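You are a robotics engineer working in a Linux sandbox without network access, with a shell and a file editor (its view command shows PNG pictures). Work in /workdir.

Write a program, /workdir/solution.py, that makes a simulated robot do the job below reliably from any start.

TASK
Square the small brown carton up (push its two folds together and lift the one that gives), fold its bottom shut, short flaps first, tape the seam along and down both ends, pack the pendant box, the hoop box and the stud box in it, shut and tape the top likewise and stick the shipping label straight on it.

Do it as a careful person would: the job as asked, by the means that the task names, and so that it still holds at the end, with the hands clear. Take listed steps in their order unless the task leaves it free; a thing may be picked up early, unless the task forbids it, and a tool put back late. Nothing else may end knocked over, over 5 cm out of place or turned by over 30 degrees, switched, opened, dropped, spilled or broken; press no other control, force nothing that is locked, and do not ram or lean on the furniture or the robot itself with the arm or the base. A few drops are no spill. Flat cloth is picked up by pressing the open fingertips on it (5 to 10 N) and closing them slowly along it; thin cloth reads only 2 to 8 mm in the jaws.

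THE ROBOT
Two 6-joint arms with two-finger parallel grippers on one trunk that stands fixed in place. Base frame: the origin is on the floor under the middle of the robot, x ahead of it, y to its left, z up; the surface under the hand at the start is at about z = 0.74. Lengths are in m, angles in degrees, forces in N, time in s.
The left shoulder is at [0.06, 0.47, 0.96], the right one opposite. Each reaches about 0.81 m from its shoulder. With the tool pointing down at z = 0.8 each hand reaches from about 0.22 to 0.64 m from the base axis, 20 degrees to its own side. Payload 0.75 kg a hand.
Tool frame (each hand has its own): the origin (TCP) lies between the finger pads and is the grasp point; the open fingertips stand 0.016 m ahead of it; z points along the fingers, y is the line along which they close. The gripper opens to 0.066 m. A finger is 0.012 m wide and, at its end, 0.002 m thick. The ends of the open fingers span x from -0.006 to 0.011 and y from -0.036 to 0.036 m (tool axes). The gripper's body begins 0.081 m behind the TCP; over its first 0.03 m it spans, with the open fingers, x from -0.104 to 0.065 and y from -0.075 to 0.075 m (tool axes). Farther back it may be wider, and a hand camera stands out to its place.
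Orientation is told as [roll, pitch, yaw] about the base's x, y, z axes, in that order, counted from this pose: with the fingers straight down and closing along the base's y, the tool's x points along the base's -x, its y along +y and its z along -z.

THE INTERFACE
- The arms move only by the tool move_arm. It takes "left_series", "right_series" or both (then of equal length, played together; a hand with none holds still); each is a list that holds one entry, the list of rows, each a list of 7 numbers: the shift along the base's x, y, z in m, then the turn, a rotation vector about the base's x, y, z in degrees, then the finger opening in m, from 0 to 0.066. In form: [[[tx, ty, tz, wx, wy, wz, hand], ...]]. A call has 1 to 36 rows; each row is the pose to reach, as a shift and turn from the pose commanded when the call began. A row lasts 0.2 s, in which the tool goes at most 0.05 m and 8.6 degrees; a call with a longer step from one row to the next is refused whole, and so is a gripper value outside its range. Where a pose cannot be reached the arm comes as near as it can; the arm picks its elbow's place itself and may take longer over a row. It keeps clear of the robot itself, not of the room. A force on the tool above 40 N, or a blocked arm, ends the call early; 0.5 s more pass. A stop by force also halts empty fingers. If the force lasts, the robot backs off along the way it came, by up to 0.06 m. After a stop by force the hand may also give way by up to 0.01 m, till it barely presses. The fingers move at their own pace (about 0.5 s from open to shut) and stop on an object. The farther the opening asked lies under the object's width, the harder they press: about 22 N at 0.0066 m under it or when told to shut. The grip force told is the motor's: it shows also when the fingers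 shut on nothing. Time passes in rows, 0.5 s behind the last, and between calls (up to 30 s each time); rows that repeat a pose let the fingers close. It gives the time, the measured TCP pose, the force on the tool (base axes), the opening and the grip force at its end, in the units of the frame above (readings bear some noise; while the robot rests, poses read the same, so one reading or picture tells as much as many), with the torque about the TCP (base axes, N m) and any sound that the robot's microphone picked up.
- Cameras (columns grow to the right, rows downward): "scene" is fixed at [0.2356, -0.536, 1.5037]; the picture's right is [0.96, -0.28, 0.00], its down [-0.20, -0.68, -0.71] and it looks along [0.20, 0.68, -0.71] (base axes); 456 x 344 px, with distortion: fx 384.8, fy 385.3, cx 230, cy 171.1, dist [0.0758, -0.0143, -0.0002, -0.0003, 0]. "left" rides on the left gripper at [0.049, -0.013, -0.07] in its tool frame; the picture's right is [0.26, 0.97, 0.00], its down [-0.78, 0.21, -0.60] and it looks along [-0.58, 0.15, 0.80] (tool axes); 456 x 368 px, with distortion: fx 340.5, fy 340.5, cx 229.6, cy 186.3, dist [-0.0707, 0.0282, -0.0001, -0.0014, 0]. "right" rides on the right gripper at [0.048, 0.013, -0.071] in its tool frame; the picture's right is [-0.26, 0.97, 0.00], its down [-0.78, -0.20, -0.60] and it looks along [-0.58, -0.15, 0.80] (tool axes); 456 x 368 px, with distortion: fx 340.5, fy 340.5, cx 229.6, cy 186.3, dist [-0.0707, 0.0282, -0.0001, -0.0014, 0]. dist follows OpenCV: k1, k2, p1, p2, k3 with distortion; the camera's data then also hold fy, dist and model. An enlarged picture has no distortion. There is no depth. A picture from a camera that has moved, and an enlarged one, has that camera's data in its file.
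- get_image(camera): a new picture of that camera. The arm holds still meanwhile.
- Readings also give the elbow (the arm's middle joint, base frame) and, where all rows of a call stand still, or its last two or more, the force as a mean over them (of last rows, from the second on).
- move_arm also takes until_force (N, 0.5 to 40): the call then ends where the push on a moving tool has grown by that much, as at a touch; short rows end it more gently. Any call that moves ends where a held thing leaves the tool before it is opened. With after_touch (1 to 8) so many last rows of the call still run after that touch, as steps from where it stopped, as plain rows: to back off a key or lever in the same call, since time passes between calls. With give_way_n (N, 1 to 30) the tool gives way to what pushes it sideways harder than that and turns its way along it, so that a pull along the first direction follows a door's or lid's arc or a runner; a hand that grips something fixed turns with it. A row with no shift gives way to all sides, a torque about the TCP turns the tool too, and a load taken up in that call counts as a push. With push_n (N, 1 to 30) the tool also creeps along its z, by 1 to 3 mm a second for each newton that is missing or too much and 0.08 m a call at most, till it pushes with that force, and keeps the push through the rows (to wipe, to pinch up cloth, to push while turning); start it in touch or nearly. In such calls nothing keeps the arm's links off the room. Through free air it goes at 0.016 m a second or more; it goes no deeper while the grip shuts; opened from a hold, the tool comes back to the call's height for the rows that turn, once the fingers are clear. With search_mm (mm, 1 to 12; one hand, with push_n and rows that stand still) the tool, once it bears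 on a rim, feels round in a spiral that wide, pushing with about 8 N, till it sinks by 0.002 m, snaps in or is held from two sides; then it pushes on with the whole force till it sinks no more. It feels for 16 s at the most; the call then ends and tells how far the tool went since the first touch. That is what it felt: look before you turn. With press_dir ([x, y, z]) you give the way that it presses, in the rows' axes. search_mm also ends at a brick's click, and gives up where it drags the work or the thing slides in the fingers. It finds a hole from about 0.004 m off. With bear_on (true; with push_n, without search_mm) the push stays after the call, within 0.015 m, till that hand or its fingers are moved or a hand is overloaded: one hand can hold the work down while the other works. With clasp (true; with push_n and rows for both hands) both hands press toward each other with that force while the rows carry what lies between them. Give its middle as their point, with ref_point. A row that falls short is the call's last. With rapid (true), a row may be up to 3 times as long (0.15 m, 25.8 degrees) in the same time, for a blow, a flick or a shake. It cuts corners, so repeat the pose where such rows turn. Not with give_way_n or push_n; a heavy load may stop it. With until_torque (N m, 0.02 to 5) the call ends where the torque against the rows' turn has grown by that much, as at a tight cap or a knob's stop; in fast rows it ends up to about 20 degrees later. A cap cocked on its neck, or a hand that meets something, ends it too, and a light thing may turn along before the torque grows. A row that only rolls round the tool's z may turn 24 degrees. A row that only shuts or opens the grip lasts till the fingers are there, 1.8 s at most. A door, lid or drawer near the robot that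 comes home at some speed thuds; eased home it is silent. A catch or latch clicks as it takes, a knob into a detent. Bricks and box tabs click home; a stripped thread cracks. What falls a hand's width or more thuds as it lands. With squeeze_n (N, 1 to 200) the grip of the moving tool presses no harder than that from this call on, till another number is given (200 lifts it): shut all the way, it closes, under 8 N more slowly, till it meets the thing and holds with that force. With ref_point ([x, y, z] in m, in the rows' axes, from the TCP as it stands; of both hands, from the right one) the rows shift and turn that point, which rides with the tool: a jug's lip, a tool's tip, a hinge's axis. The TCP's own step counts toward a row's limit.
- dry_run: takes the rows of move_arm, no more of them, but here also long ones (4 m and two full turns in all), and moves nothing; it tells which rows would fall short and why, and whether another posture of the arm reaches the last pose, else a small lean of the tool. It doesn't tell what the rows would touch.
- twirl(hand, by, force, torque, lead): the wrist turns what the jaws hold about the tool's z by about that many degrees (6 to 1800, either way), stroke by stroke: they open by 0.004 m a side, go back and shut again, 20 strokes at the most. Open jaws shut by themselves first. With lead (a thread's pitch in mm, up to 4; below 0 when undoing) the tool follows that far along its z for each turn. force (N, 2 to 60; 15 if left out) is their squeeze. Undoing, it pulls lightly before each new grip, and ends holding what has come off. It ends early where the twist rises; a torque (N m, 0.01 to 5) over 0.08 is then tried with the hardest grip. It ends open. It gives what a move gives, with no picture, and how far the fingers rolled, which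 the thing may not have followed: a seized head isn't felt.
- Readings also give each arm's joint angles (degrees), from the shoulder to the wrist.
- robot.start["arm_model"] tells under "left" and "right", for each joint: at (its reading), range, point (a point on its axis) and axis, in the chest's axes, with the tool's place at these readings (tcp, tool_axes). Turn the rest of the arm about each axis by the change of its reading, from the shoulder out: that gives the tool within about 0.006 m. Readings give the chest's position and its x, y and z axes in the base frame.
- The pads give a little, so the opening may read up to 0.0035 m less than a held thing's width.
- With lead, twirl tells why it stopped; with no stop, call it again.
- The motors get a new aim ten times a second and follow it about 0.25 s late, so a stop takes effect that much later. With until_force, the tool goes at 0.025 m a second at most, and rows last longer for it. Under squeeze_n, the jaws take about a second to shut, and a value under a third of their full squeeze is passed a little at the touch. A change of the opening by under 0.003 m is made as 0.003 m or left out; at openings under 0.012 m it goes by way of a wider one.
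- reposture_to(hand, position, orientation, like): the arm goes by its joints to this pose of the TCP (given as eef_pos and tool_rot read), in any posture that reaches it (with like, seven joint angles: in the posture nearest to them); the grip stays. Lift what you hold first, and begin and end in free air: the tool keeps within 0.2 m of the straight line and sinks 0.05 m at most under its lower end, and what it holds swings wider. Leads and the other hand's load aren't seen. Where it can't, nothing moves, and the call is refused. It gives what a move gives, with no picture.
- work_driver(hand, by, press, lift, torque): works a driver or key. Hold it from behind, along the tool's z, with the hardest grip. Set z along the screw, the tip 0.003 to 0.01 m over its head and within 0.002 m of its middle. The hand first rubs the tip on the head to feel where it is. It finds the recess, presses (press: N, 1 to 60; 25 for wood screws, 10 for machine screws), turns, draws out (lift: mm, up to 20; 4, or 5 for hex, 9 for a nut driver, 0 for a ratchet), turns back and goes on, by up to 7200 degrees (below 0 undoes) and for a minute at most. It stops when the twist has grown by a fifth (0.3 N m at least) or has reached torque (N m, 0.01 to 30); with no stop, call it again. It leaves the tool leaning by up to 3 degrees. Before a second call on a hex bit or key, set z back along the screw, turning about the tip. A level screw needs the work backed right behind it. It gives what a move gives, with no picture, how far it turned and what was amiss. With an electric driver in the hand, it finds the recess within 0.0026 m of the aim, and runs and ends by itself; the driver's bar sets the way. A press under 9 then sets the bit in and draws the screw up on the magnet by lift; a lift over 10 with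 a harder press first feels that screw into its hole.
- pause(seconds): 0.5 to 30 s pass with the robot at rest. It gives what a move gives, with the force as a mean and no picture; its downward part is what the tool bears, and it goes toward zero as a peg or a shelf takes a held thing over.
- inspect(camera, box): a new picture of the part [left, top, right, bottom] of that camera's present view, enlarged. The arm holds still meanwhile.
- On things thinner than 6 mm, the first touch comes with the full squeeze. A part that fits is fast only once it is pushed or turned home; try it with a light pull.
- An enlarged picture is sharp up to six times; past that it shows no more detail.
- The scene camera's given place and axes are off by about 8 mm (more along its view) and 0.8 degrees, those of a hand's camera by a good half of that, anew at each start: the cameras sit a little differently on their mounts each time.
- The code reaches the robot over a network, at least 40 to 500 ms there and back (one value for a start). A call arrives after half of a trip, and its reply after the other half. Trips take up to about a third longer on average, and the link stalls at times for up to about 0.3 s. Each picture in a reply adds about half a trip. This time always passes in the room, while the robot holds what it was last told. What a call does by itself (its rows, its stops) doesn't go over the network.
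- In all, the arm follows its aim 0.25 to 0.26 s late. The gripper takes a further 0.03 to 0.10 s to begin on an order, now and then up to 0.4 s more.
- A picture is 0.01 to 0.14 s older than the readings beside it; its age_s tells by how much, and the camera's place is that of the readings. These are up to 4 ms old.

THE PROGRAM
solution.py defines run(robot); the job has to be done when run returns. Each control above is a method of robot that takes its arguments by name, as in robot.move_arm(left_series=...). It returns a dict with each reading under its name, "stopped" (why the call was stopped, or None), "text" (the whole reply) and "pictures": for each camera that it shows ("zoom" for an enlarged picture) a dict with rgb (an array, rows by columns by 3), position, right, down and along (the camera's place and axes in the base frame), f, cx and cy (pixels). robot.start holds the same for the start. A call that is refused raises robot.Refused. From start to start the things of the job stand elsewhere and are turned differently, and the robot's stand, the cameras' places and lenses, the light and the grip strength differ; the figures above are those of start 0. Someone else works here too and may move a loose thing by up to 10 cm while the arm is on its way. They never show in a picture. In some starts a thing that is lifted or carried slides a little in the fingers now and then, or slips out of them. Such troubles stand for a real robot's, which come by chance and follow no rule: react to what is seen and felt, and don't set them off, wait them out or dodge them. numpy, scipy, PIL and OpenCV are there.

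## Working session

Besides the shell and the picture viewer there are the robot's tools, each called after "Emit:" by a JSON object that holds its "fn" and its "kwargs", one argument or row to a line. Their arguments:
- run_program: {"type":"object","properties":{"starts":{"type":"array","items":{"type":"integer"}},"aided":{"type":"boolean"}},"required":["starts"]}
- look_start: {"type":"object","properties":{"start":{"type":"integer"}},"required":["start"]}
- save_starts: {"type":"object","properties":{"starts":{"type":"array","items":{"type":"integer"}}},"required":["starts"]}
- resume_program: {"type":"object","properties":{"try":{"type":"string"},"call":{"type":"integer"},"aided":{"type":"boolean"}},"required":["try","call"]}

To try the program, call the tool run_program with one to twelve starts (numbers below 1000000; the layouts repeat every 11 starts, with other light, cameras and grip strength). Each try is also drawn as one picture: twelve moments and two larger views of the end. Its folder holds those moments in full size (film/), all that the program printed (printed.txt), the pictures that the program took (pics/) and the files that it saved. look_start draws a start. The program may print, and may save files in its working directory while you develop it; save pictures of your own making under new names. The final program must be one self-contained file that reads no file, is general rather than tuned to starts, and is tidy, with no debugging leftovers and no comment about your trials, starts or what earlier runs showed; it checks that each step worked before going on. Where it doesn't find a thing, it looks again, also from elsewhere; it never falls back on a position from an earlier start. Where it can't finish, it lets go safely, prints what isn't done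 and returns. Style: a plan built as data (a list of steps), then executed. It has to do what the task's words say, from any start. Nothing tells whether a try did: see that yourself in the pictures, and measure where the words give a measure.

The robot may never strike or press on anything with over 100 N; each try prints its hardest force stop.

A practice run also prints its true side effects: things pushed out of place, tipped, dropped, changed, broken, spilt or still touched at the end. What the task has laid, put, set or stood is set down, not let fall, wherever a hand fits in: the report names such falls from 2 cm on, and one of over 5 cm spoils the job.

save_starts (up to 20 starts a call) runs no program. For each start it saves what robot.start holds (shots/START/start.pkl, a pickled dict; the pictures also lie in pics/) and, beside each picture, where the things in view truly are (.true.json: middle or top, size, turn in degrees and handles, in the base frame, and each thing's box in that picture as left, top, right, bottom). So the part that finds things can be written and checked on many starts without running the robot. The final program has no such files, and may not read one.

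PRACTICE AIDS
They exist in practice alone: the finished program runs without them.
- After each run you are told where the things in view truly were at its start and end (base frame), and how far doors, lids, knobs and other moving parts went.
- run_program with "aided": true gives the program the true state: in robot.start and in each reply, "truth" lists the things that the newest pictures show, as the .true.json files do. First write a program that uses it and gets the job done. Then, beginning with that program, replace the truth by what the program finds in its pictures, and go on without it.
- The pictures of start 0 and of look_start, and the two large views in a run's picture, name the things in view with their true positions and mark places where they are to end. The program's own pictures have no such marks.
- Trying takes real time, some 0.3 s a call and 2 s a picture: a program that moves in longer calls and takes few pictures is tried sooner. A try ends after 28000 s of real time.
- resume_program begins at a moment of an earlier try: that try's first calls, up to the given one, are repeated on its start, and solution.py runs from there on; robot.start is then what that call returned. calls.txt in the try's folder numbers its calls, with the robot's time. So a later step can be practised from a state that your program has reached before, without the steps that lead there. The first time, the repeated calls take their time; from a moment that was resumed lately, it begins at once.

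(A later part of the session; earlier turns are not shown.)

```bash
cd /workdir && wc -l src/*.py dev/aid.py && cat src/a_motion.py
```

```text
   437 src/a_motion.py
   213 src/b_sight.py
   151 src/c_fit.py
   253 src/d_things.py
   196 src/e_job.py
    67 src/f_boxes.py
   108 src/g_erect.py
   147 src/g_fold.py
   111 src/h_move.py
   195 src/i_tape.py
    54 src/j_pack.py
   124 src/k_label.py
    26 src/y_plan.py
   212 dev/aid.py
  2294 total
import contextlib
import copy
import functools
import itertools
import re

import cv2
import numpy as np
from scipy.optimize import least_squares
from scipy.sparse import coo_matrix
from scipy.sparse.csgraph import connected_components
from scipy.spatial.transform import Rotation

# ---------------------------------------------------------------- geometry

TABLE = 0.74
X, Y, UP = np.eye(3)
DOWN = np.diag([-1.0, 1.0, -1.0])   # the tool's axes with the fingers straight down
OPEN = 0.066                        # widest opening of the fingers
TIP = 0.016                         # the fingertips stand this far ahead of the TCP


class Failed(Exception):
    """A step did not work out."""


def turn(vector):
    return Rotation.from_rotvec(np.radians(vector)).as_matrix()


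def turn_of(matrix):
    return np.degrees(Rotation.from_matrix(matrix).as_rotvec())


def spin(angle):
    c, s = cos(angle), sin(angle)
    return np.array([[c, -s, 0], [s, c, 0], [0, 0, 1]])


def pitch(angle):
    c, s = cos(angle), sin(angle)
    return np.array([[c, 0, s], [0, 1, 0], [-s, 0, c]])


def cos(angle):
    return np.cos(np.radians(angle))


def sin(angle):
    return np.sin(np.radians(angle))


def atan(y, x):
    return np.degrees(np.arctan2(y, x))


def wrap(angle, period=360):
    return (angle + period / 2) % period - period / 2


def norm(vector):
    return np.linalg.norm(vector, axis=-1)


def unit(vector):
    return np.asarray(vector, float) / norm(vector)[..., None]


def heading(vector):
    return atan(vector[1], vector[0])


def toward(angle):
    return np.array([cos(angle), sin(angle), 0])


def at_height(point, z):
    return np.array([point[0], point[1], z])


def arc(angle, along, radius):
    """The point at that angle above a level direction."""
    return radius * (cos(angle) * along + sin(angle) * UP)


def frame(z, x):
    z = unit(z)
    x = unit(x - z * (x @ z))
    return np.column_stack([x, np.cross(z, x), z])


def tilt(course, lean, roll=0):
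    """The tool leaning from straight down to point along a course; roll 0 has the camera below."""
    return spin(course) @ pitch(-lean) @ DOWN @ spin(roll)


def by_tip(tip, axes, opening=None):
    """The pose that puts the fingertips at a place."""
    return tip - TIP * axes[:, 2], axes, opening


# ---------------------------------------------------------------- arms

JOINTS = [0, 1, 3, 4, 5, 6]                         # the readings that belong to real joints
UPPER_ARM, FOREARM, WRIST = (0.0596, 0.3), 0.3, 0.1997
LAG = np.array([.25, .68, .55, .22, .18, .35])      # degrees that friction holds each joint back
STIFFNESS = np.array([55, 300, 265, 48, 48, 10])  # N m for each radian
# Balls that fill the hand, in the tool's axes: x, y, z and radius. The first six move with the fingers.
GRIPPER = np.array([(0, 0, .008, .008), (0, 0, .008, .008), (.004, -.002, -.022, .012), (.004, .002, -.022, .012),
                    (.008, -.007, -.052, .015), (.008, .007, -.052, .015), (0, -.057, -.095, .02), (0, .057, -.095, .02),
                    (0, 0, -.1, .035), (.046, 0, -.082, .022), (-.095, 0, -.118, .026), (-.055, 0, -.135, .022),
                    (0, 0, -.15, .036), (0, 0, -.2, .04)])
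NOTHING = np.zeros((0, 4))


class Hand:
    """One arm. p, R, w and q are what is wanted of it, pos and rot where it truly is."""

    def __init__(self, bot, side):
        self.bot, self.side = bot, side
        self.sign = 1 if side == 'left' else -1
        model = bot.last['arm_model'][side]
        self.shoulder = np.add(model['point'][1], bot.last['chest position'])
        self.limits = np.array(model['range'])[JOINTS] + [2, -2]
        self.offset = np.zeros(6)       # true joint angles less their readings
        self.sag = np.zeros(6)          # readings less the command, at rest
        self.way = np.zeros(6)          # the sense in which each joint last turned
        self.load = NOTHING             # balls that fill what the hand holds
        self.taken = None               # the poses by which it took that up, and the joint angles at the last
        self.w = float(np.clip(self.width, 0, OPEN))
        self.halt()

    def reading(self, name):
        return np.array(self.bot.last[f'{self.side}_{name}'])

    @property
    def width(self):
        return self.reading('gripper_width')

    @property
    def force(self):
        return self.reading('ft_force')

    @property
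    def q_read(self):
        return self.reading('joint angles')[JOINTS]

    @property
    def pose_read(self):
        return self.reading('eef_pos'), Rotation.from_euler('xyz', self.reading('tool_rot'), True).as_matrix() @ DOWN

    @property
    def pos(self):
        return self.pose_read[0] + self.fk(self.q_read + self.offset)[0] - self.fk(self.q_read)[0]

    @property
    def rot(self):
        return self.fk(self.q_read + self.offset)[1]

    @property
    def lag(self):
        return self.pos - self.p

    def chain(self, q):
        base = spin(-self.sign * q[0])
        elbow = self.shoulder + base @ pitch(q[1]) @ [UPPER_ARM[0], 0, UPPER_ARM[1]]
        fore = base @ pitch(q[1] + q[2])
        return elbow, elbow + FOREARM * fore[:, 2], fore @ spin(-self.sign * q[3]) @ pitch(q[4]) @ spin(-self.sign * q[5])

    def fk(self, q):
        _, wrist, axes = self.chain(q)
        return wrist + WRIST * axes[:, 2], axes

    def postures(self, p, axes):
        """The joint angles that reach a pose."""
        d = p - WRIST * axes[:, 2] - self.shoulder
        upper, kink = np.hypot(*UPPER_ARM), atan(*UPPER_ARM)
        c = (d @ d - upper ** 2 - FOREARM ** 2) / (2 * upper * FOREARM)
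        if not -0.88 < c < 0.995:
            return []
        bend = np.degrees(np.arccos(c))
        lift = atan(np.hypot(d[0], d[1]), d[2]) - atan(FOREARM * sin(bend), upper + FOREARM * c) - kink
        m = (spin(heading(d)) @ pitch(lift + bend + kink)).T @ axes
        a, b, g = atan(m[1, 2], m[0, 2]), atan(np.hypot(m[0, 2], m[1, 2]), m[2, 2]), atan(m[2, 1], -m[2, 0])
        both = [np.array([-self.sign * heading(d), lift, bend + kink,
                          wrap(k - self.sign * a), s * b, wrap(k - self.sign * g)]) for k, s in ((0, 1), (180, -1))]
        return [q for q in both if np.all((q > self.limits[:, 0]) & (q < self.limits[:, 1]))]

    def follow(self, q, poses):
        """The joint angles along a path, as far as the arm gets without a change of posture."""
        path = []
        for pose in poses:
            near = [s for s in self.postures(pose[0], pose[1]) if abs(s - q).max() < 50]
            if not near:
                break
            q = near[0]
            path.append(q)
        return path

    def pressing(self, pose, force, point):
        """The pose to aim at, so that the soft arm stands at a pose and pushes with a force at a point."""
        q = min(self.postures(*pose[:2]), key=lambda q: abs(q - self.q).max(), default=None)
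        if q is None:
            return pose
        lever = (point - pose[0]) @ pose[1]
        moved = np.array([p + axes @ lever for p, axes in map(self.fk, q + np.degrees(np.eye(6) / 1000))])
        return (*self.fk(q + np.degrees(1000 * (moved - point) @ force / STIFFNESS)), *pose[2:])

    def balls(self, q):
        """Balls that fill the forearm, the hand and its load: their middles for each row of joint angles, and radii."""
        q = np.atleast_2d(q) * [-self.sign, 1, 1, -self.sign, 1, -self.sign]
        upper, fore = (Rotation.from_euler('ZY', np.c_[q[:, 0], bend], True) for bend in (q[:, 1], q[:, 1] + q[:, 2]))
        elbow = self.shoulder + upper.apply([UPPER_ARM[0], 0, UPPER_ARM[1]])
        arm = elbow[:, None] + fore.apply(UP)[:, None] * np.linspace(0, FOREARM, 7)[:, None]
        held = np.vstack([GRIPPER, self.load]) + [0, 0, WRIST, 0]
        held[:6, 1] += np.tile([-0.5, 0.5], 3) * self.width
        axes = (fore * Rotation.from_euler('ZYZ', q[:, 3:], True)).as_matrix()
        hand = arm[:, -1:] + held[:, :3] @ axes.transpose(0, 2, 1)
        return np.concatenate([hand, arm[:, :-1]], 1), np.r_[held[:, 3], [0.035] * 6]

    def halt(self):
        """Takes the place where the arm stands for its command."""
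        self.command, self.way = self.pose_read, np.zeros(6)
        self.p, self.R, self.q = self.pos, self.rot, self.q_read + self.offset

    def aim(self, q, way):
        return q - self.offset + LAG * way - self.sag

    def trim(self):
        """At rest in free air, what is left between the wanted and the reached angles is sag."""
        if abs(self.q[4]) > 8:
            self.sag = np.clip(self.sag + self.q_read + self.offset - self.q, -4, 4)


def densify(start, poses, step, swing):
    """Fills in rows between poses for one or both hands; None keeps the value before."""
    now, rows = list(start), []
    for k in range(max(map(len, poses))):
        goals = [[a if b is None else b for a, b in itertools.zip_longest(c, track[min(k, len(track) - 1)])]
                 for c, track in zip(now, poses)]
        turns = [turn_of(g[1] @ c[1].T) for c, g in zip(now, goals)]
        n = max(max(norm(g[0] - c[0]) / step, norm(t) / swing) for c, g, t in zip(now, goals, turns))
        n = max(1, int(np.ceil(n - 1e-6)))
        for f in np.arange(1, n + 1) / n:
            rows.append([(c[0] + (g[0] - c[0]) * f, turn(t * f) @ c[1], c[2] + (g[2] - c[2]) * f)
                         for c, g, t in zip(now, goals, turns)])
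        now = goals
    return list(zip(*rows))


class Block:
    """One or more upright boxes that the arms keep clear of."""

    def __init__(self, centre, size, top, yaw=0):
        self.centre, self.half, self.top, self.axes = np.atleast_2d(centre)[:, :2], np.array(size) / 2, top, spin(yaw)[:2, :2]

    def distance(self, points):
        beside = abs((points[..., None, :2] - self.centre) @ self.axes) - self.half
        return np.maximum(beside.max(-1), points[..., 2:] - self.top).min(-1)


class Bot:
    """Moves the two arms in true coordinates."""

    def __init__(self, robot):
        self.robot, self.last, self.heard = robot, robot.start, ''
        self.left, self.right = self.hands = Hand(self, 'left'), Hand(self, 'right')
        self.blocks = {'table': Block((1, 0), (1.7, 3), TABLE), 'stand': Block((0, 0), (0.356, 1.3), 0.833)}

    def call(self, name, **arguments):
        reply = getattr(self.robot, name)(**arguments)
        if 'left_eef_pos' in reply:
            self.last = reply
        self.heard += ' '.join(re.findall(r'heard: (.*)', reply['text']))
        return reply

    def play(self, tracks, step=0.035, swing=6.5, free=False, **options):
        """Takes one or both hands through poses (place, axes, opening)."""
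        hands = list(tracks)
        dense = densify([(h.p, h.R, h.w) for h in hands], [tracks[h] for h in hands], step, swing)
        rows = {h: self.rows(h, poses) for h, poses in zip(hands, dense)}
        for first in range(0, len(dense[0]), 36):
            part = {h: rows[h][first:first + 36] for h in hands}
            series = {f'{h.side}_series': [[[*map(float, p - h.command[0]), *map(float, turn_of(R @ h.command[1].T)),
                                             float(np.clip(pose[2], 0, OPEN))] for (p, R), pose, *_ in part[h]]]
                      for h in hands}
            reply = self.call('move_arm', **series, **options)
            for h in hands:
                h.command, (h.p, h.R, h.w), h.q, h.way = part[h][-1]
            if reply['stopped'] or any('out of reach' in key for key in reply):
                row = re.search(r'row (\d+)', reply['stopped'] or '')
                for h in hands:
                    h.w = part[h][min(int(row[1]), len(part[h])) - 1 if row else -1][1][2]
                    h.halt()
                raise Failed(reply['stopped'] or 'a hand falls short of its aim')
        if free:
            for h in hands:
                h.trim()

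    @staticmethod
    def rows(hand, poses):
        path = hand.follow(hand.q, poses)
        if len(path) < len(poses):
            raise Failed(f'the {hand.side} hand cannot reach {np.round(poses[len(path)][0], 3)}')
        rows, last, way, (p, axes) = [], hand.q, hand.way, hand.command
        for pose, q in zip(poses, path):
            way, last = np.clip(way + (q - last) / 0.06, -1, 1), q
            goal = hand.fk(hand.aim(q, way))
            shift, swing = goal[0] - p, turn_of(goal[1] @ axes.T)
            p = p + shift * min(1, 0.049 / (norm(shift) + 1e-9))
            axes = turn(swing * min(1, 8.4 / (norm(swing) + 1e-9))) @ axes
            rows.append(((p, axes), pose, q, way))
        return rows

    def go(self, hand, *poses, **options):
        self.play({hand: poses}, **options)

    def fly(self, hand, *poses, **options):
        self.play({hand: poses}, free=True, **options)

    def shift(self, hand, vector, **options):
        self.go(hand, (hand.p + vector,), **options)

    def grip(self, hand, opening, **options):
        self.go(hand, (None, None, opening), **options)

    def settle(self, goals, most=0.02):
        """Aims beyond the goals till the hands are truly there."""
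        for _ in range(3):
            if max(norm(h.pos - goal) for h, goal in goals.items()) > 0.0015:
                self.play({h: [(goal + np.clip(h.p - h.pos, -most, most),)] for h, goal in goals.items()})

    def track(self, hand, poses, most=0.015, **options):
        """Goes from pose to pose, making up at each for what the hand fell short at the one before."""
        lead = np.zeros(3)
        for p, *rest in poses:
            self.go(hand, (p + lead, *rest), **options)
            lead = np.clip(lead - 0.8 * (hand.pos - p), -most, most)

    def clearance(self, hand, q, ignore=()):
        """For each row of joint angles, the distance from the things round the arm."""
        middles, radii = hand.balls(q)
        return np.min([block.distance(middles) - radii for name, block in self.blocks.items() if name not in ignore], (0, 2))

    def apart(self, hand, q):
        """For each row of joint angles, the distance from the other arm."""
        other = self.hands[hand is self.left]
        (middles, radii), (others, their_radii) = hand.balls(q), other.balls(other.q)
        return (norm(middles[:, :, None] - others) - radii[:, None] - their_radii).min((1, 2))

    def posture_for(self, hand, poses, ignore=(), margin=0.008):
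        """Joint angles at the first pose from which the arm can go through all poses, or None."""
        dense = densify([(poses[0][0], poses[0][1], 0)], [poses], 0.03, 8)[0]
        best = None, -np.inf
        for q in hand.postures(*poses[0][:2]):
            path = np.array(hand.follow(q, dense))
            if len(path) == len(dense) and self.clearance(hand, path, ignore).min() > margin:
                room = (np.minimum(path - hand.limits[:, 0], hand.limits[:, 1] - path) * [2, 2, 2, 1, 1, 1]).min()
                score = min(room, 20) + min(abs(path[:, 4]).min(), 15) - abs(q - hand.q).sum() / 40
                if room > 5 and path[:, 2].min() > 30 and score > best[1]:
                    best = q, score
        return best[0]

    def travel(self, hand, poses, ignore=(), margin=0.008):
        """Brings the hand through free air to the first of the poses, in a posture that suits them all."""
        goal = self.posture_for(hand, poses, ignore, margin)
        if goal is None:
            raise Failed(f'the {hand.side} hand has no posture for {np.round(poses[0][0], 3)}')
        if len(poses[0]) > 2 and poses[0][2] is not None and abs(poses[0][2] - hand.w) > 0.002:
            self.grip(hand, poses[0][2])
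        self.move_joints(hand, goal)

    def move_joints(self, hand, goal):
        """Goes by the joints, and by way of other postures where the direct way is not free.
        A hand with a load keeps pointing downward."""
        def room(q):
            middles = hand.balls(q)[0]
            hanging = middles[:, 13, 2] - middles[:, 12, 2] + 0.015 if len(hand.load) else 1
            return np.minimum(np.minimum(self.clearance(hand, q), self.apart(hand, q) - 0.01), hanging)

        def score(corners):
            path = np.vstack([np.linspace(a, b, int(abs(b - a).max() / 4) + 2) for a, b in zip(corners, corners[1:])])
            near_ends = [left + abs(path - end).max(1) / 1500 for left, end in zip(at_ends, corners[[0, -1]])]
            short = (room(path) - np.min(near_ends, 0).clip(max=0.03)).min()
            return min(short, 0) - abs(np.diff(corners, axis=0) * [1, 1, 1, 0.4, 0.6, 0.3]).sum() / 40000, short

        def search(count):
            line = corners = np.linspace(hand.q, goal, count + 2)
            result = score(line)
            for number in range(900):
                trial = (line if number < 150 else corners).copy()
                trial[1:-1] += chance.normal(0, 1, (count, 6)) * [20, 20, 20, 30, 25, 30] * chance.choice([0.15, 0.4, 1.2])
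                trial[1:-1] = np.clip(trial[1:-1], np.r_[-60, -60, 30, hand.limits[3:, 0] + 6], np.r_[110, 60, 150, hand.limits[3:, 1] - 6])
                result, corners = max((result, corners), (score(trial), trial), key=lambda pair: pair[0])
                if number > 300 and result[1] >= 0:
                    break
            return result, corners

        at_ends, chance = room([hand.q, goal]) - 0.004, np.random.default_rng(0)
        best = np.array([hand.q, goal])
        result = score(best)
        for attempt in range(14):
            if result[1] >= -0.001 * attempt:
                break
            result, best = max((result, best), search(2 + attempt % 2), key=lambda pair: pair[0])
        if result[1] < -0.018:
            raise Failed(f'the {hand.side} arm finds no free way')
        for a, b in zip(best, best[1:]):
            for q in np.linspace(a, b, int(abs(b - a).max() / 70) + 2)[1:]:
                self.hop(hand, q)
        hand.trim()

    def hop(self, hand, q):
        way = np.clip(hand.way + (q - hand.q) / 0.06, -1, 1)
        aim = np.clip(hand.aim(q, way), *hand.limits.T)
        p, axes = hand.fk(aim)
        try:
            self.call('reposture_to', hand=hand.side, position=p.tolist(), like=np.insert(aim, 2, 0).tolist(),
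                      orientation=Rotation.from_matrix(axes @ DOWN).as_euler('xyz', True).tolist())
        except self.robot.Refused as refusal:
            if abs(q - hand.q).max() < 12:
                raise Failed(f'the {hand.side} arm cannot move on: {refusal}')
            self.hop(hand, (hand.q + q) / 2)
            return self.hop(hand, q)
        hand.command, hand.q, hand.way = (p, axes), q, way
        hand.p, hand.R = hand.fk(q)

    def touch(self, hand, direction, distance):
        """Steps along a direction till something stands in the way."""
        push = -hand.force @ direction
        for _ in range(int(distance / 0.003)):
            before = hand.pos
            self.shift(hand, 0.003 * direction)
            push, earlier = -hand.force @ direction, push
            if (hand.pos - before) @ direction < 0.0006 and push > earlier + 3:
                return True
        return False
```

```bash
cd /workdir && cat src/y_plan.py dev/aid.py dev/x.py solution.py
```

```text
# ---------------------------------------------------------------- the plan

class Job(Erecting, Taping, Packing, Labelling):
    pass


FOLD = [('place_for_folding',), ('fold_short_flaps',), ('hold_short_flaps',), ('fold_near_flap',), ('fold_far_flap',)]
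TAPE = [('place_for_taping',), ('take_gun',), ('raise_gun',), ('hold_top',), ('start_tape',), ('run_tape',), ('end_tape',), ('lay_gun',)]
STAGES = [
    ('find the things', [('survey',)]),
    ('set the boxes aside', [('clear_boxes',)]),
    ('square the carton up', [('slide_blank',), ('lift_fold',), ('overbend',)]),
    ('stand the carton bottom up', [('stand_up',)]),
    ('fold the bottom shut', FOLD),
    ('tape the bottom', TAPE),
    ('turn the carton over', [('turn_over',), ('place_for_packing',)]),
    ('pack the pendant box', [('pack', 'pendant box', 1)]),
    ('pack the hoop box', [('pack', 'hoop box', -1)]),
    ('pack the stud box', [('pack', 'stud box', 0)]),
    ('fold the top shut', FOLD),
    ('tape the top', TAPE),
    ('stick the label on', [('place_for_label',), ('take_label',), ('lay_label',), ('stick_label',)]),
]
PLAN = [(what, *step) for what, steps in STAGES for step in steps]
"""practice aids: truth, marks, logs"""
import pickle, sys, glob, os, time, traceback
import numpy as np
np.set_printoptions(precision=3,suppress=True,linewidth=190)
for f in sorted(glob.glob('/workdir/src/[a-y]_*.py')): exec(compile(open(f).read(),f,'exec'))
class Dev: n=0; truth={}; gauge=(0,np.zeros(3)); data=[]; job=None; use_truth=(); finds=0; keep=True; verbose=(); show=(); tell=repr
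def to_kin(t):
    t=dict(t); M=spin(Dev.gauge[0])
    for k in ('centre','top','pivot','handles'):
        if k in t: t[k]=np.array(t[k])@M.T+Dev.gauge[1]
    if 'axis' in t: t['axis']=M@t['axis']
    if 'yaw' in t: t['yaw']+=Dev.gauge[0]
    return t
def T_(name): return to_kin(Dev.truth[name])
_call=Bot.call
def call(s,name,**a):
    r=_call(s,name,**a); Dev.n+=1
    for t in r.get('truth') or []: Dev.truth[t['name'].replace('small brown ','')]=dict(t,n=Dev.n)
    for l in r['text'].split('\n'):
        if l and 'left_eef_pos' in r and not l.startswith(('left_','right_','time_s','chest','left joints allow','right joints allow','stopped: None','stops so far','taken')): print('   #',Dev.n,l[:130])
    return r
Bot.call=call
Hand.__repr__=lambda s:f"{s.side[0]} {s.pos} lag {np.round(s.lag*1000).astype(int)} F {np.round(s.force).astype(int)} w {s.width:.4f}"
def carton_from(truth):
    E={k[7:]:v for k,v in truth.items() if k.startswith('carton ') and 'pivot' in v}
    phi=[(180-v['now'] if k=='back wall' else v['now']) for k,v in E.items() if 'wall' in k]
    phi=phi[0] if phi else 90.
    c,s=cos(phi),sin(phi); a=np.array([0.1,0,0]); b=0.075*np.array([c,0,s]); v=np.array([0,1.,0]); n=np.array([s,0,-c])
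    M={'right wall':(a-b,-v),'back wall':(a+b,-v),'left wall':(b-a,-v)}
    for nm,sg in (('bottom',-1),('top',1)):
        M[f'front {nm} flap']=(-b+sg*0.0457*v-[0,0,0.0015],sg*a/0.1); M[f'back {nm} flap']=(b+sg*0.0457*v+[0,0,0.002],-sg*a/0.1)
        M[f'left {nm} flap']=(-a+sg*0.0418*v-0.002*n,-sg*b/0.075); M[f'right {nm} flap']=(a+sg*0.0418*v+0.002*n,sg*b/0.075)
    P=np.array([M[k][0] for k in E]); Q=np.array([E[k]['pivot'] for k in E])
    R=Rotation.align_vectors(np.vstack([Q-Q.mean(0),[0.03*np.array(E[k]['axis']) for k in E]]),np.vstack([P-P.mean(0),[0.03*M[k][1] for k in E]]))[0].as_matrix()
    return Q.mean(0)-R@P.mean(0),R,phi,{k:v['now'] for k,v in E.items() if 'flap' in k}
def true_carton():
    n=max(v['n'] for k,v in Dev.truth.items() if k.startswith('carton') and 'pivot' in v)
    return carton_from({k:to_kin(v) for k,v in Dev.truth.items() if v['n']>=n-2})
def true_values(th):
    if isinstance(th,Box): t=T_(th.name); return np.r_[t['centre'][:2],th.values[2]+wrap(t['yaw']-th.values[2],180)]
    if isinstance(th,Label): t=T_('shipping label'); return np.r_[t['centre'][:2],th.values[2]+wrap(t['yaw']+90-th.values[2],180)]
    if isinstance(th,Gun): t=T_('red tape gun'); return np.r_[(t['centre']+spin(t['yaw'])@[.0335,.01,0])[:2],t['yaw']]
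    o,R,phi,fl=true_carton()
    if isinstance(th,Blank): return np.r_[(o-R@(0.075*np.array([cos(phi),0,sin(phi)])))[:2],heading(R[:,0]),phi]
    end='top' if R[2,1]>0 else 'bottom'; su=np.sign(R[:,0]@th.axes[:,0]); sn=np.sign(R[:,2]@np.cross(UP,su*R[:,0]))
    names=['left','right'][::int(su)]+['front','back'][::int(sn)]
    return np.r_[o[:2],heading(su*R[:,0]),phi if su*sn>0 else 180-phi,[fl.get(f'{k} {end} flap',np.nan) for k in names]]
def C(tag='',look=True):
    """prints the true state of the carton"""
    if 'FAKE' in globals(): return
    if look: Dev.job.bot.call('get_image',camera='scene')
    try: o,R,phi,fl=true_carton()
    except Exception: return print('  ',tag,'no truth')
    tip=np.degrees(np.arccos(abs(R[2]).max())); print(f" {tag} c",o,f'yaw {heading(R[:,0]):.0f}'+f' tip {tip:.0f}'*int(tip>1.5)+f' phi {phi:.0f}',' '.join(f"{k[0]}{k.split()[1][0].replace('b','B')}:{v:.0f}" for k,v in sorted(fl.items()) if abs(v)>2.5))
def Z(point,radius):
    if 'FAKE' not in globals(): Dev.job.eyes.zoom(np.array(point),radius)
def flat(v): return {k:(x.side if k=='hand' and x else x) for k,x in v.__dict__.items() if k not in('tones','slopes','hues')}
def watch(cls):
    inner=cls.update
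    def update(th,views,*a,**k):
        before=dict(th.__dict__); t=time.process_time(); ok=inner(th,views,*a,**k)
        try: tv=true_values(th)
        except Exception: tv=None
        Dev.finds+=1
        if Dev.keep and len(views)<10: pickle.dump(dict(cls=type(th).__name__,before=before,views=[flat(v) for v in views],true=tv,found=th.values),open(f'find_{Dev.finds:03d}.pkl','wb'))
        if len(views)<10:
            e='' if tv is None else np.round(np.nan_to_num(np.r_[(th.values-tv)[:2]*1000,wrap((th.values-tv)[2:])])).astype(int).tolist()
            print(f"  f{Dev.finds} {th.name[:6]} {''.join(v.hand.side[0] if v.hand else 's' for v in views)} q{th.quality:.2f}{'' if ok else ' NOT FOUND'}",th.values[:2],np.round(th.values[2:]).astype(int).tolist(),'err',e,f'{time.process_time()-t:.0f}s')
        if type(th).__name__ in Dev.use_truth and tv is not None: th.values=np.where(np.isnan(tv),th.values,tv); return True
        return ok
    cls.update=update
if 'FAKE' not in globals():
    watch(Thing); Label.update=(lambda u:lambda th,*a,**k:(u(th,*a,**k),len(a[0])<10 and print('   refined',(th.values-true_values(th))*[1000,1000,1]))[0])(Label.update); _rf=Carton.read_fold
    def rf(th,v,k,*a):
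        _rf(th,v,k,*a)
        try: print(f'  fold {k}: {th.folds[k]:.0f} true {true_values(th)[4+k]:.0f}')
        except Exception: print(f'  fold {k}: {th.folds[k]:.0f}')
    Carton.read_fold=rf
_play=Bot.play
def play_(s,tracks,*a,**o):
    ok=_play(s,tracks,*a,**o)
    st=[f for f in traceback.extract_stack() if '/src/' in f.filename]; names={f.name for f in st}
    if names&set(Dev.verbose) and not names&{"touch","feel","settle","travel"} and 'FAKE' not in globals():
        f=[f for f in st if '/a_' not in f.filename][-1]; C(f'{Dev.n} {f.name[:6]}:{f.lineno} '+' '.join(map(Dev.tell,tracks))+' |')
    return ok
Bot.play=play_
_hop=Bot.hop; _mj=Bot.move_joints
def mj(s,h,goal):
    n=Dev.n; t=time.process_time(); q=h.q; _mj(s,h,goal)
    if time.process_time()-t>0.3 and 'plan' in Dev.show: print('   plan',[f.name for f in traceback.extract_stack() if '/src/' in f.filename][:2],h.side,q.round(),goal.round(),Dev.n-n,'hops %.1fs'%(time.process_time()-t))
Bot.move_joints=mj
def after(cls,name):
    inner=getattr(cls,name)
    def f(s,h,*a,**k):
        n=Dev.n; r=inner(s,h,*a,**k)
        if {f.name for f in traceback.extract_stack()}&set(Dev.verbose): C(f'{Dev.n} {name}({Dev.n-n}) {h} |')
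        return r
    setattr(cls,name,f)
after(Bot,'touch'); after(Job,'feel'); after(Bot,'settle')
_pl=View.place
def pl(v,e):
    if not any(v is w for w in Dev.views): Dev.views=Dev.views[-3:]+[v]
    return _pl(v,e)
View.place=pl; Dev.views=[]
def draw(views,solids,name):
    out=[]
    for v in views:
        im=cv2.resize(v.rgb,None,fx=1.5,fy=1.5,interpolation=cv2.INTER_CUBIC)
        for p in v.project(Edges(solids,v.eye,0.003).points(corners_of(solids))): cv2.circle(im,tuple(((p+.5)*1.5-.5).clip(-999,9999).round().astype(int)),1,(0,255,255),-1)
        out.append(cv2.copyMakeBorder(im,0,560-im.shape[0],0,0,0))
    cv2.imwrite(f'{name}_{Dev.n}.png',np.hstack(out)[...,::-1]); pickle.dump([flat(v) for v in views],open(f'{name}_{Dev.n}.pkl','wb'))
def G_(tag=''):
    """prints where the roller truly is"""
    if 'FAKE' in globals(): return
    J=Dev.job; hub,A=J.held_gun(); t=T_('red tape gun'); c=t['centre']; h=t['handles'][0]
    def res(x):
        R=turn(x)@A
        return np.r_[(c+R@[-0.0934,-0.017,0]-h)/0.0005,(np.degrees(np.arccos(R[2,2]))-t['tilt'])/0.4,wrap(heading(R[:,0])-t['yaw'])*np.hypot(R[0,0],R[1,0])/0.5,x/4]
    x=least_squares(res,np.zeros(3),loss='soft_l1').x; G=turn(x)@A; r=c+G@(ROLLER+[.0335,.01,0]); K=J.carton
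    print('  ',tag,'roller',np.round(1000*(r-K.centre-0.006*UP)@K.axes).astype(int),'err',np.round(1000*(hub+A@ROLLER-r)@K.axes).astype(int),(-x@K.axes).round().astype(int),'th %.0f'%atan(G[:,0]@K.axes[:,0],-G[2,0]),'axis u,z',np.degrees(G[:,2]@K.axes)[[0,2]].round().astype(int))
if hasattr(Job,'sight_gun'):
    _sg=Job.sight_gun
    def sg(s,v,sp):
        if 'FAKE' in globals(): return
        _sg(s,v,sp); draw([v],placed(GUN,*s.held_gun()),'gun'); G_('sight grip %s tau %.0f'%(s.gun_grip[0],atan(s.gun_grip[1][0,2],-s.gun_grip[1][2,2])))
    _tg=Job.take_gun
    def tg(s):
        _tg(s)
        if 'FAKE' not in globals(): s.eyes.look(s.left); G_('taken, grip %.0f'%s.left.reading('grip_force'))
    Job.take_gun=tg; Job.sight_gun=sg; _roll=Job.roll
    def roll(s,*a):
        _roll(s,*a)
        if 'roll' in Dev.show and 'FAKE' not in globals(): Z(s.on_carton(a[-1][0]*.8,0,0.05),0.2); G_(f'{Dev.n} {np.round(a[-1],3)} F {s.left.force.round()}')
    Job.roll=roll
KEYS=('command','way','sag','w','p','R','q','offset','load','taken')
def freeze(x):
    if isinstance(x,(Thing,Block)): return ('obj',type(x).__name__,dict(x.__dict__))
    if isinstance(x,Hand): return ('hand',x.side)
    if isinstance(x,dict): return {k:freeze(v) for k,v in x.items()}
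    if isinstance(x,tuple): return tuple(map(freeze,x))
    return x
def thaw(x,job):
    if isinstance(x,tuple) and x and isinstance(x[0],str) and x[0]=='obj': o=object.__new__(globals()[x[1]]); o.__dict__.update(x[2]); return o
    if isinstance(x,tuple) and x and isinstance(x[0],str) and x[0]=='hand': return getattr(job,x[1])
    if isinstance(x,dict): return {k:thaw(v,job) for k,v in x.items()}
    if isinstance(x,tuple): return tuple(thaw(v,job) for v in x)
    return x
def key(last): return '%.2f_%.4f_%.4f'%(last['time_s'],last['left_eef_pos'][0],last['right_eef_pos'][1])
def mark(job,k):
    pickle.dump(dict(k=k,dev={a:getattr(Dev,a) for a in('n','truth','gauge','finds')},errors=job.eyes.errors,blocks=freeze(B.blocks),job=freeze({a:v for a,v in job.__dict__.items() if a not in('bot','eyes','hands','left','right')}),**{h.side:{a:getattr(h,a) for a in KEYS} for h in B.hands}),open(f'mark_{k:02d}_{key(B.last)}.pkl','wb'))
def restore(job,f):
    d=pickle.load(open(f,'rb')); d['dev']['n']+=Dev.n
    for a,v in d['dev'].items(): setattr(Dev,a,v)
    job.__dict__.update(thaw(d['job'],job)); job.bot.blocks=thaw(d['blocks'],job); job.eyes.errors=d['errors']; job.eyes.whole.place(d['errors'])
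    for h in job.hands:
        h.__dict__.update(d[h.side])
        if not len(h.load): h.load=NOTHING
    for b in job.bot.blocks.values(): b.centre=np.atleast_2d(b.centre)[:,:2]; b.axes=b.axes[:2,:2]
    for n,b in job.boxes.items(): b.hue=BOX_HUES[n]
    return d['k']+1
def set_gauge(job):
    th=[*job.boxes.values(),job.label,job.gun,job.blank]; P=np.array([true_values(t) for t in th[:5]]); Q=np.array([t.values[:2] for t in th[:5]]); P=P[:,:2]
    a,b=P-P.mean(0),Q-Q.mean(0); ang=atan((a[:,0]*b[:,1]-a[:,1]*b[:,0]).sum(),(a*b).sum()); Dev.gauge=ang,np.r_[Q.mean(0)-spin(ang)[:2,:2]@P.mean(0),0]
    print('gauge %.1f'%ang,Dev.gauge[1],*[f'| {t.name[:4]} q{t.quality:.2f} {1000*norm((t.values-true_values(t))[:2]):.0f}mm {wrap((t.values-true_values(t))[2]):.0f}d' for t in th])
def run(robot):
    if 'FAKE' in globals(): return run_(robot)
    out=sys.stdout; sys.stdout=open('log.txt','w',buffering=1)
    try: run_(robot)
    finally: sys.stdout=out; print(*[l[:200] for l in open('log.txt').read().split('\n') if l.startswith(('STOP','RETRY','END'))],sep='\n')
def run_(robot):
    job=Dev.job=Job(robot); first=0
    if robot.start['time_s']>0 and 'FAKE' not in globals():
        me=np.array([float(x) for x in key(robot.start).split('_')]); F=sorted(glob.glob('/workdir/runs/*/mark_[0-9]*.pkl'))[::-1]
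        D=[abs((np.array([float(x) for x in f[:-4].split('_')[-3:]])-me)*[1,300,300]).sum() for f in F]
        print('resumed',F[int(np.argmin(D))][14:36],'%.2f'%min(D)); first=restore(job,F[int(np.argmin(D))]); first=FIRST or first
    for k in range(first,min(len(PLAN),UNTIL+1)):
        try: getattr(job,PLAN[k][1])(*PLAN[k][2:])
        except Exception as e:
            print('STOP',PLAN[k][1:],repr(e),*[f'{os.path.basename(f.filename)}:{f.lineno}' for f in traceback.extract_tb(e.__traceback__)[1:]]); C(); return
        if k==0:
            if Dev.truth: set_gauge(job)
            print('edge %.3f'%job.edge,'tip',job.label.tip[:2],'leaflet %.2f display %.2f'%(job.bot.blocks['leaflet'].centre[0,0]-.25,job.bot.blocks['display'].centre[0,0]-.2))
        mark(job,k)
        if PLAN[k][1] in('pack','stick_label') and 'FAKE' not in globals(): C(); (B_ if PLAN[k][1]=='pack' else L_)()
UNTIL=99; FIRST=None
def why(bot,hand,poses,ignore=(),margin=0.008):
    dense=densify([(poses[0][0],poses[0][1],0)],[poses],0.03,8)[0]; qs=hand.postures(*poses[0][:2])
    if not qs: print('   why: no ik at first pose',poses[0][0])
    for q in qs:
        path=np.array(hand.follow(q,dense)); m,r=hand.balls(path)
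        c={n:(round(1000*d.min()),*map(int,np.unravel_index(d.argmin(),d.shape))) for n,b in bot.blocks.items() if n not in ignore for d in [b.distance(m)-r] if d.min()<margin}
        print('   why:',hand.side,len(path),'of',len(dense),'q',path.min(0).round(),path.max(0).round(),c)
_tr=Bot.travel
def tr(s,h,poses,*a):
    if s.posture_for(h,poses,*a) is None: why(s,h,poses,*a)
    return _tr(s,h,poses,*a)
Bot.travel=tr
_ap=Bench.approach
def ap(s,thing,route,options,ignore=(),**k):
    if 'why' in Dev.show and s.choose(route,options,(thing.name,*ignore)) is None:
        for o in options[:4]: why(s.bot,o[0],route(*o),(thing.name,*ignore))
    return _ap(s,thing,route,options,ignore,**k)
Bench.approach=ap
def B_(tag=''):
    """prints the boxes in the carton's axes"""
    if 'FAKE' in globals(): return
    J=Dev.job; K=J.carton
    print('  ',tag,*[f"| {n[:4]} {np.round(1000*((t['centre']-at_height(K.centre,TABLE))@K.axes)).astype(int)} y{wrap(t['yaw']-K.values[2]-90,180):.0f} t{t['tilt']} a{Dev.n-t['n']}" for n in J.boxes for t in [T_(n)] if norm((t['centre']-K.centre)[:2])<.2])
def L_(tag=''):
    if 'FAKE' in globals(): return
    K=Dev.job.carton; t=T_('shipping label'); print('  ',tag,'label',np.round(1000*(t['centre']-K.centre-.006*UP)@K.axes).astype(int),'yaw %.1f'%wrap(t['yaw']+90-K.values[2],180),t['tilt'],t.get('foot_top_z'),'a',Dev.n-t['n'])
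Dev.show=('why',)
import sys; sys.path.insert(0,'/workdir/dev')
exec(open('/workdir/dev/aid.py').read())
exec(open('/workdir/dev/x.py').read())
```

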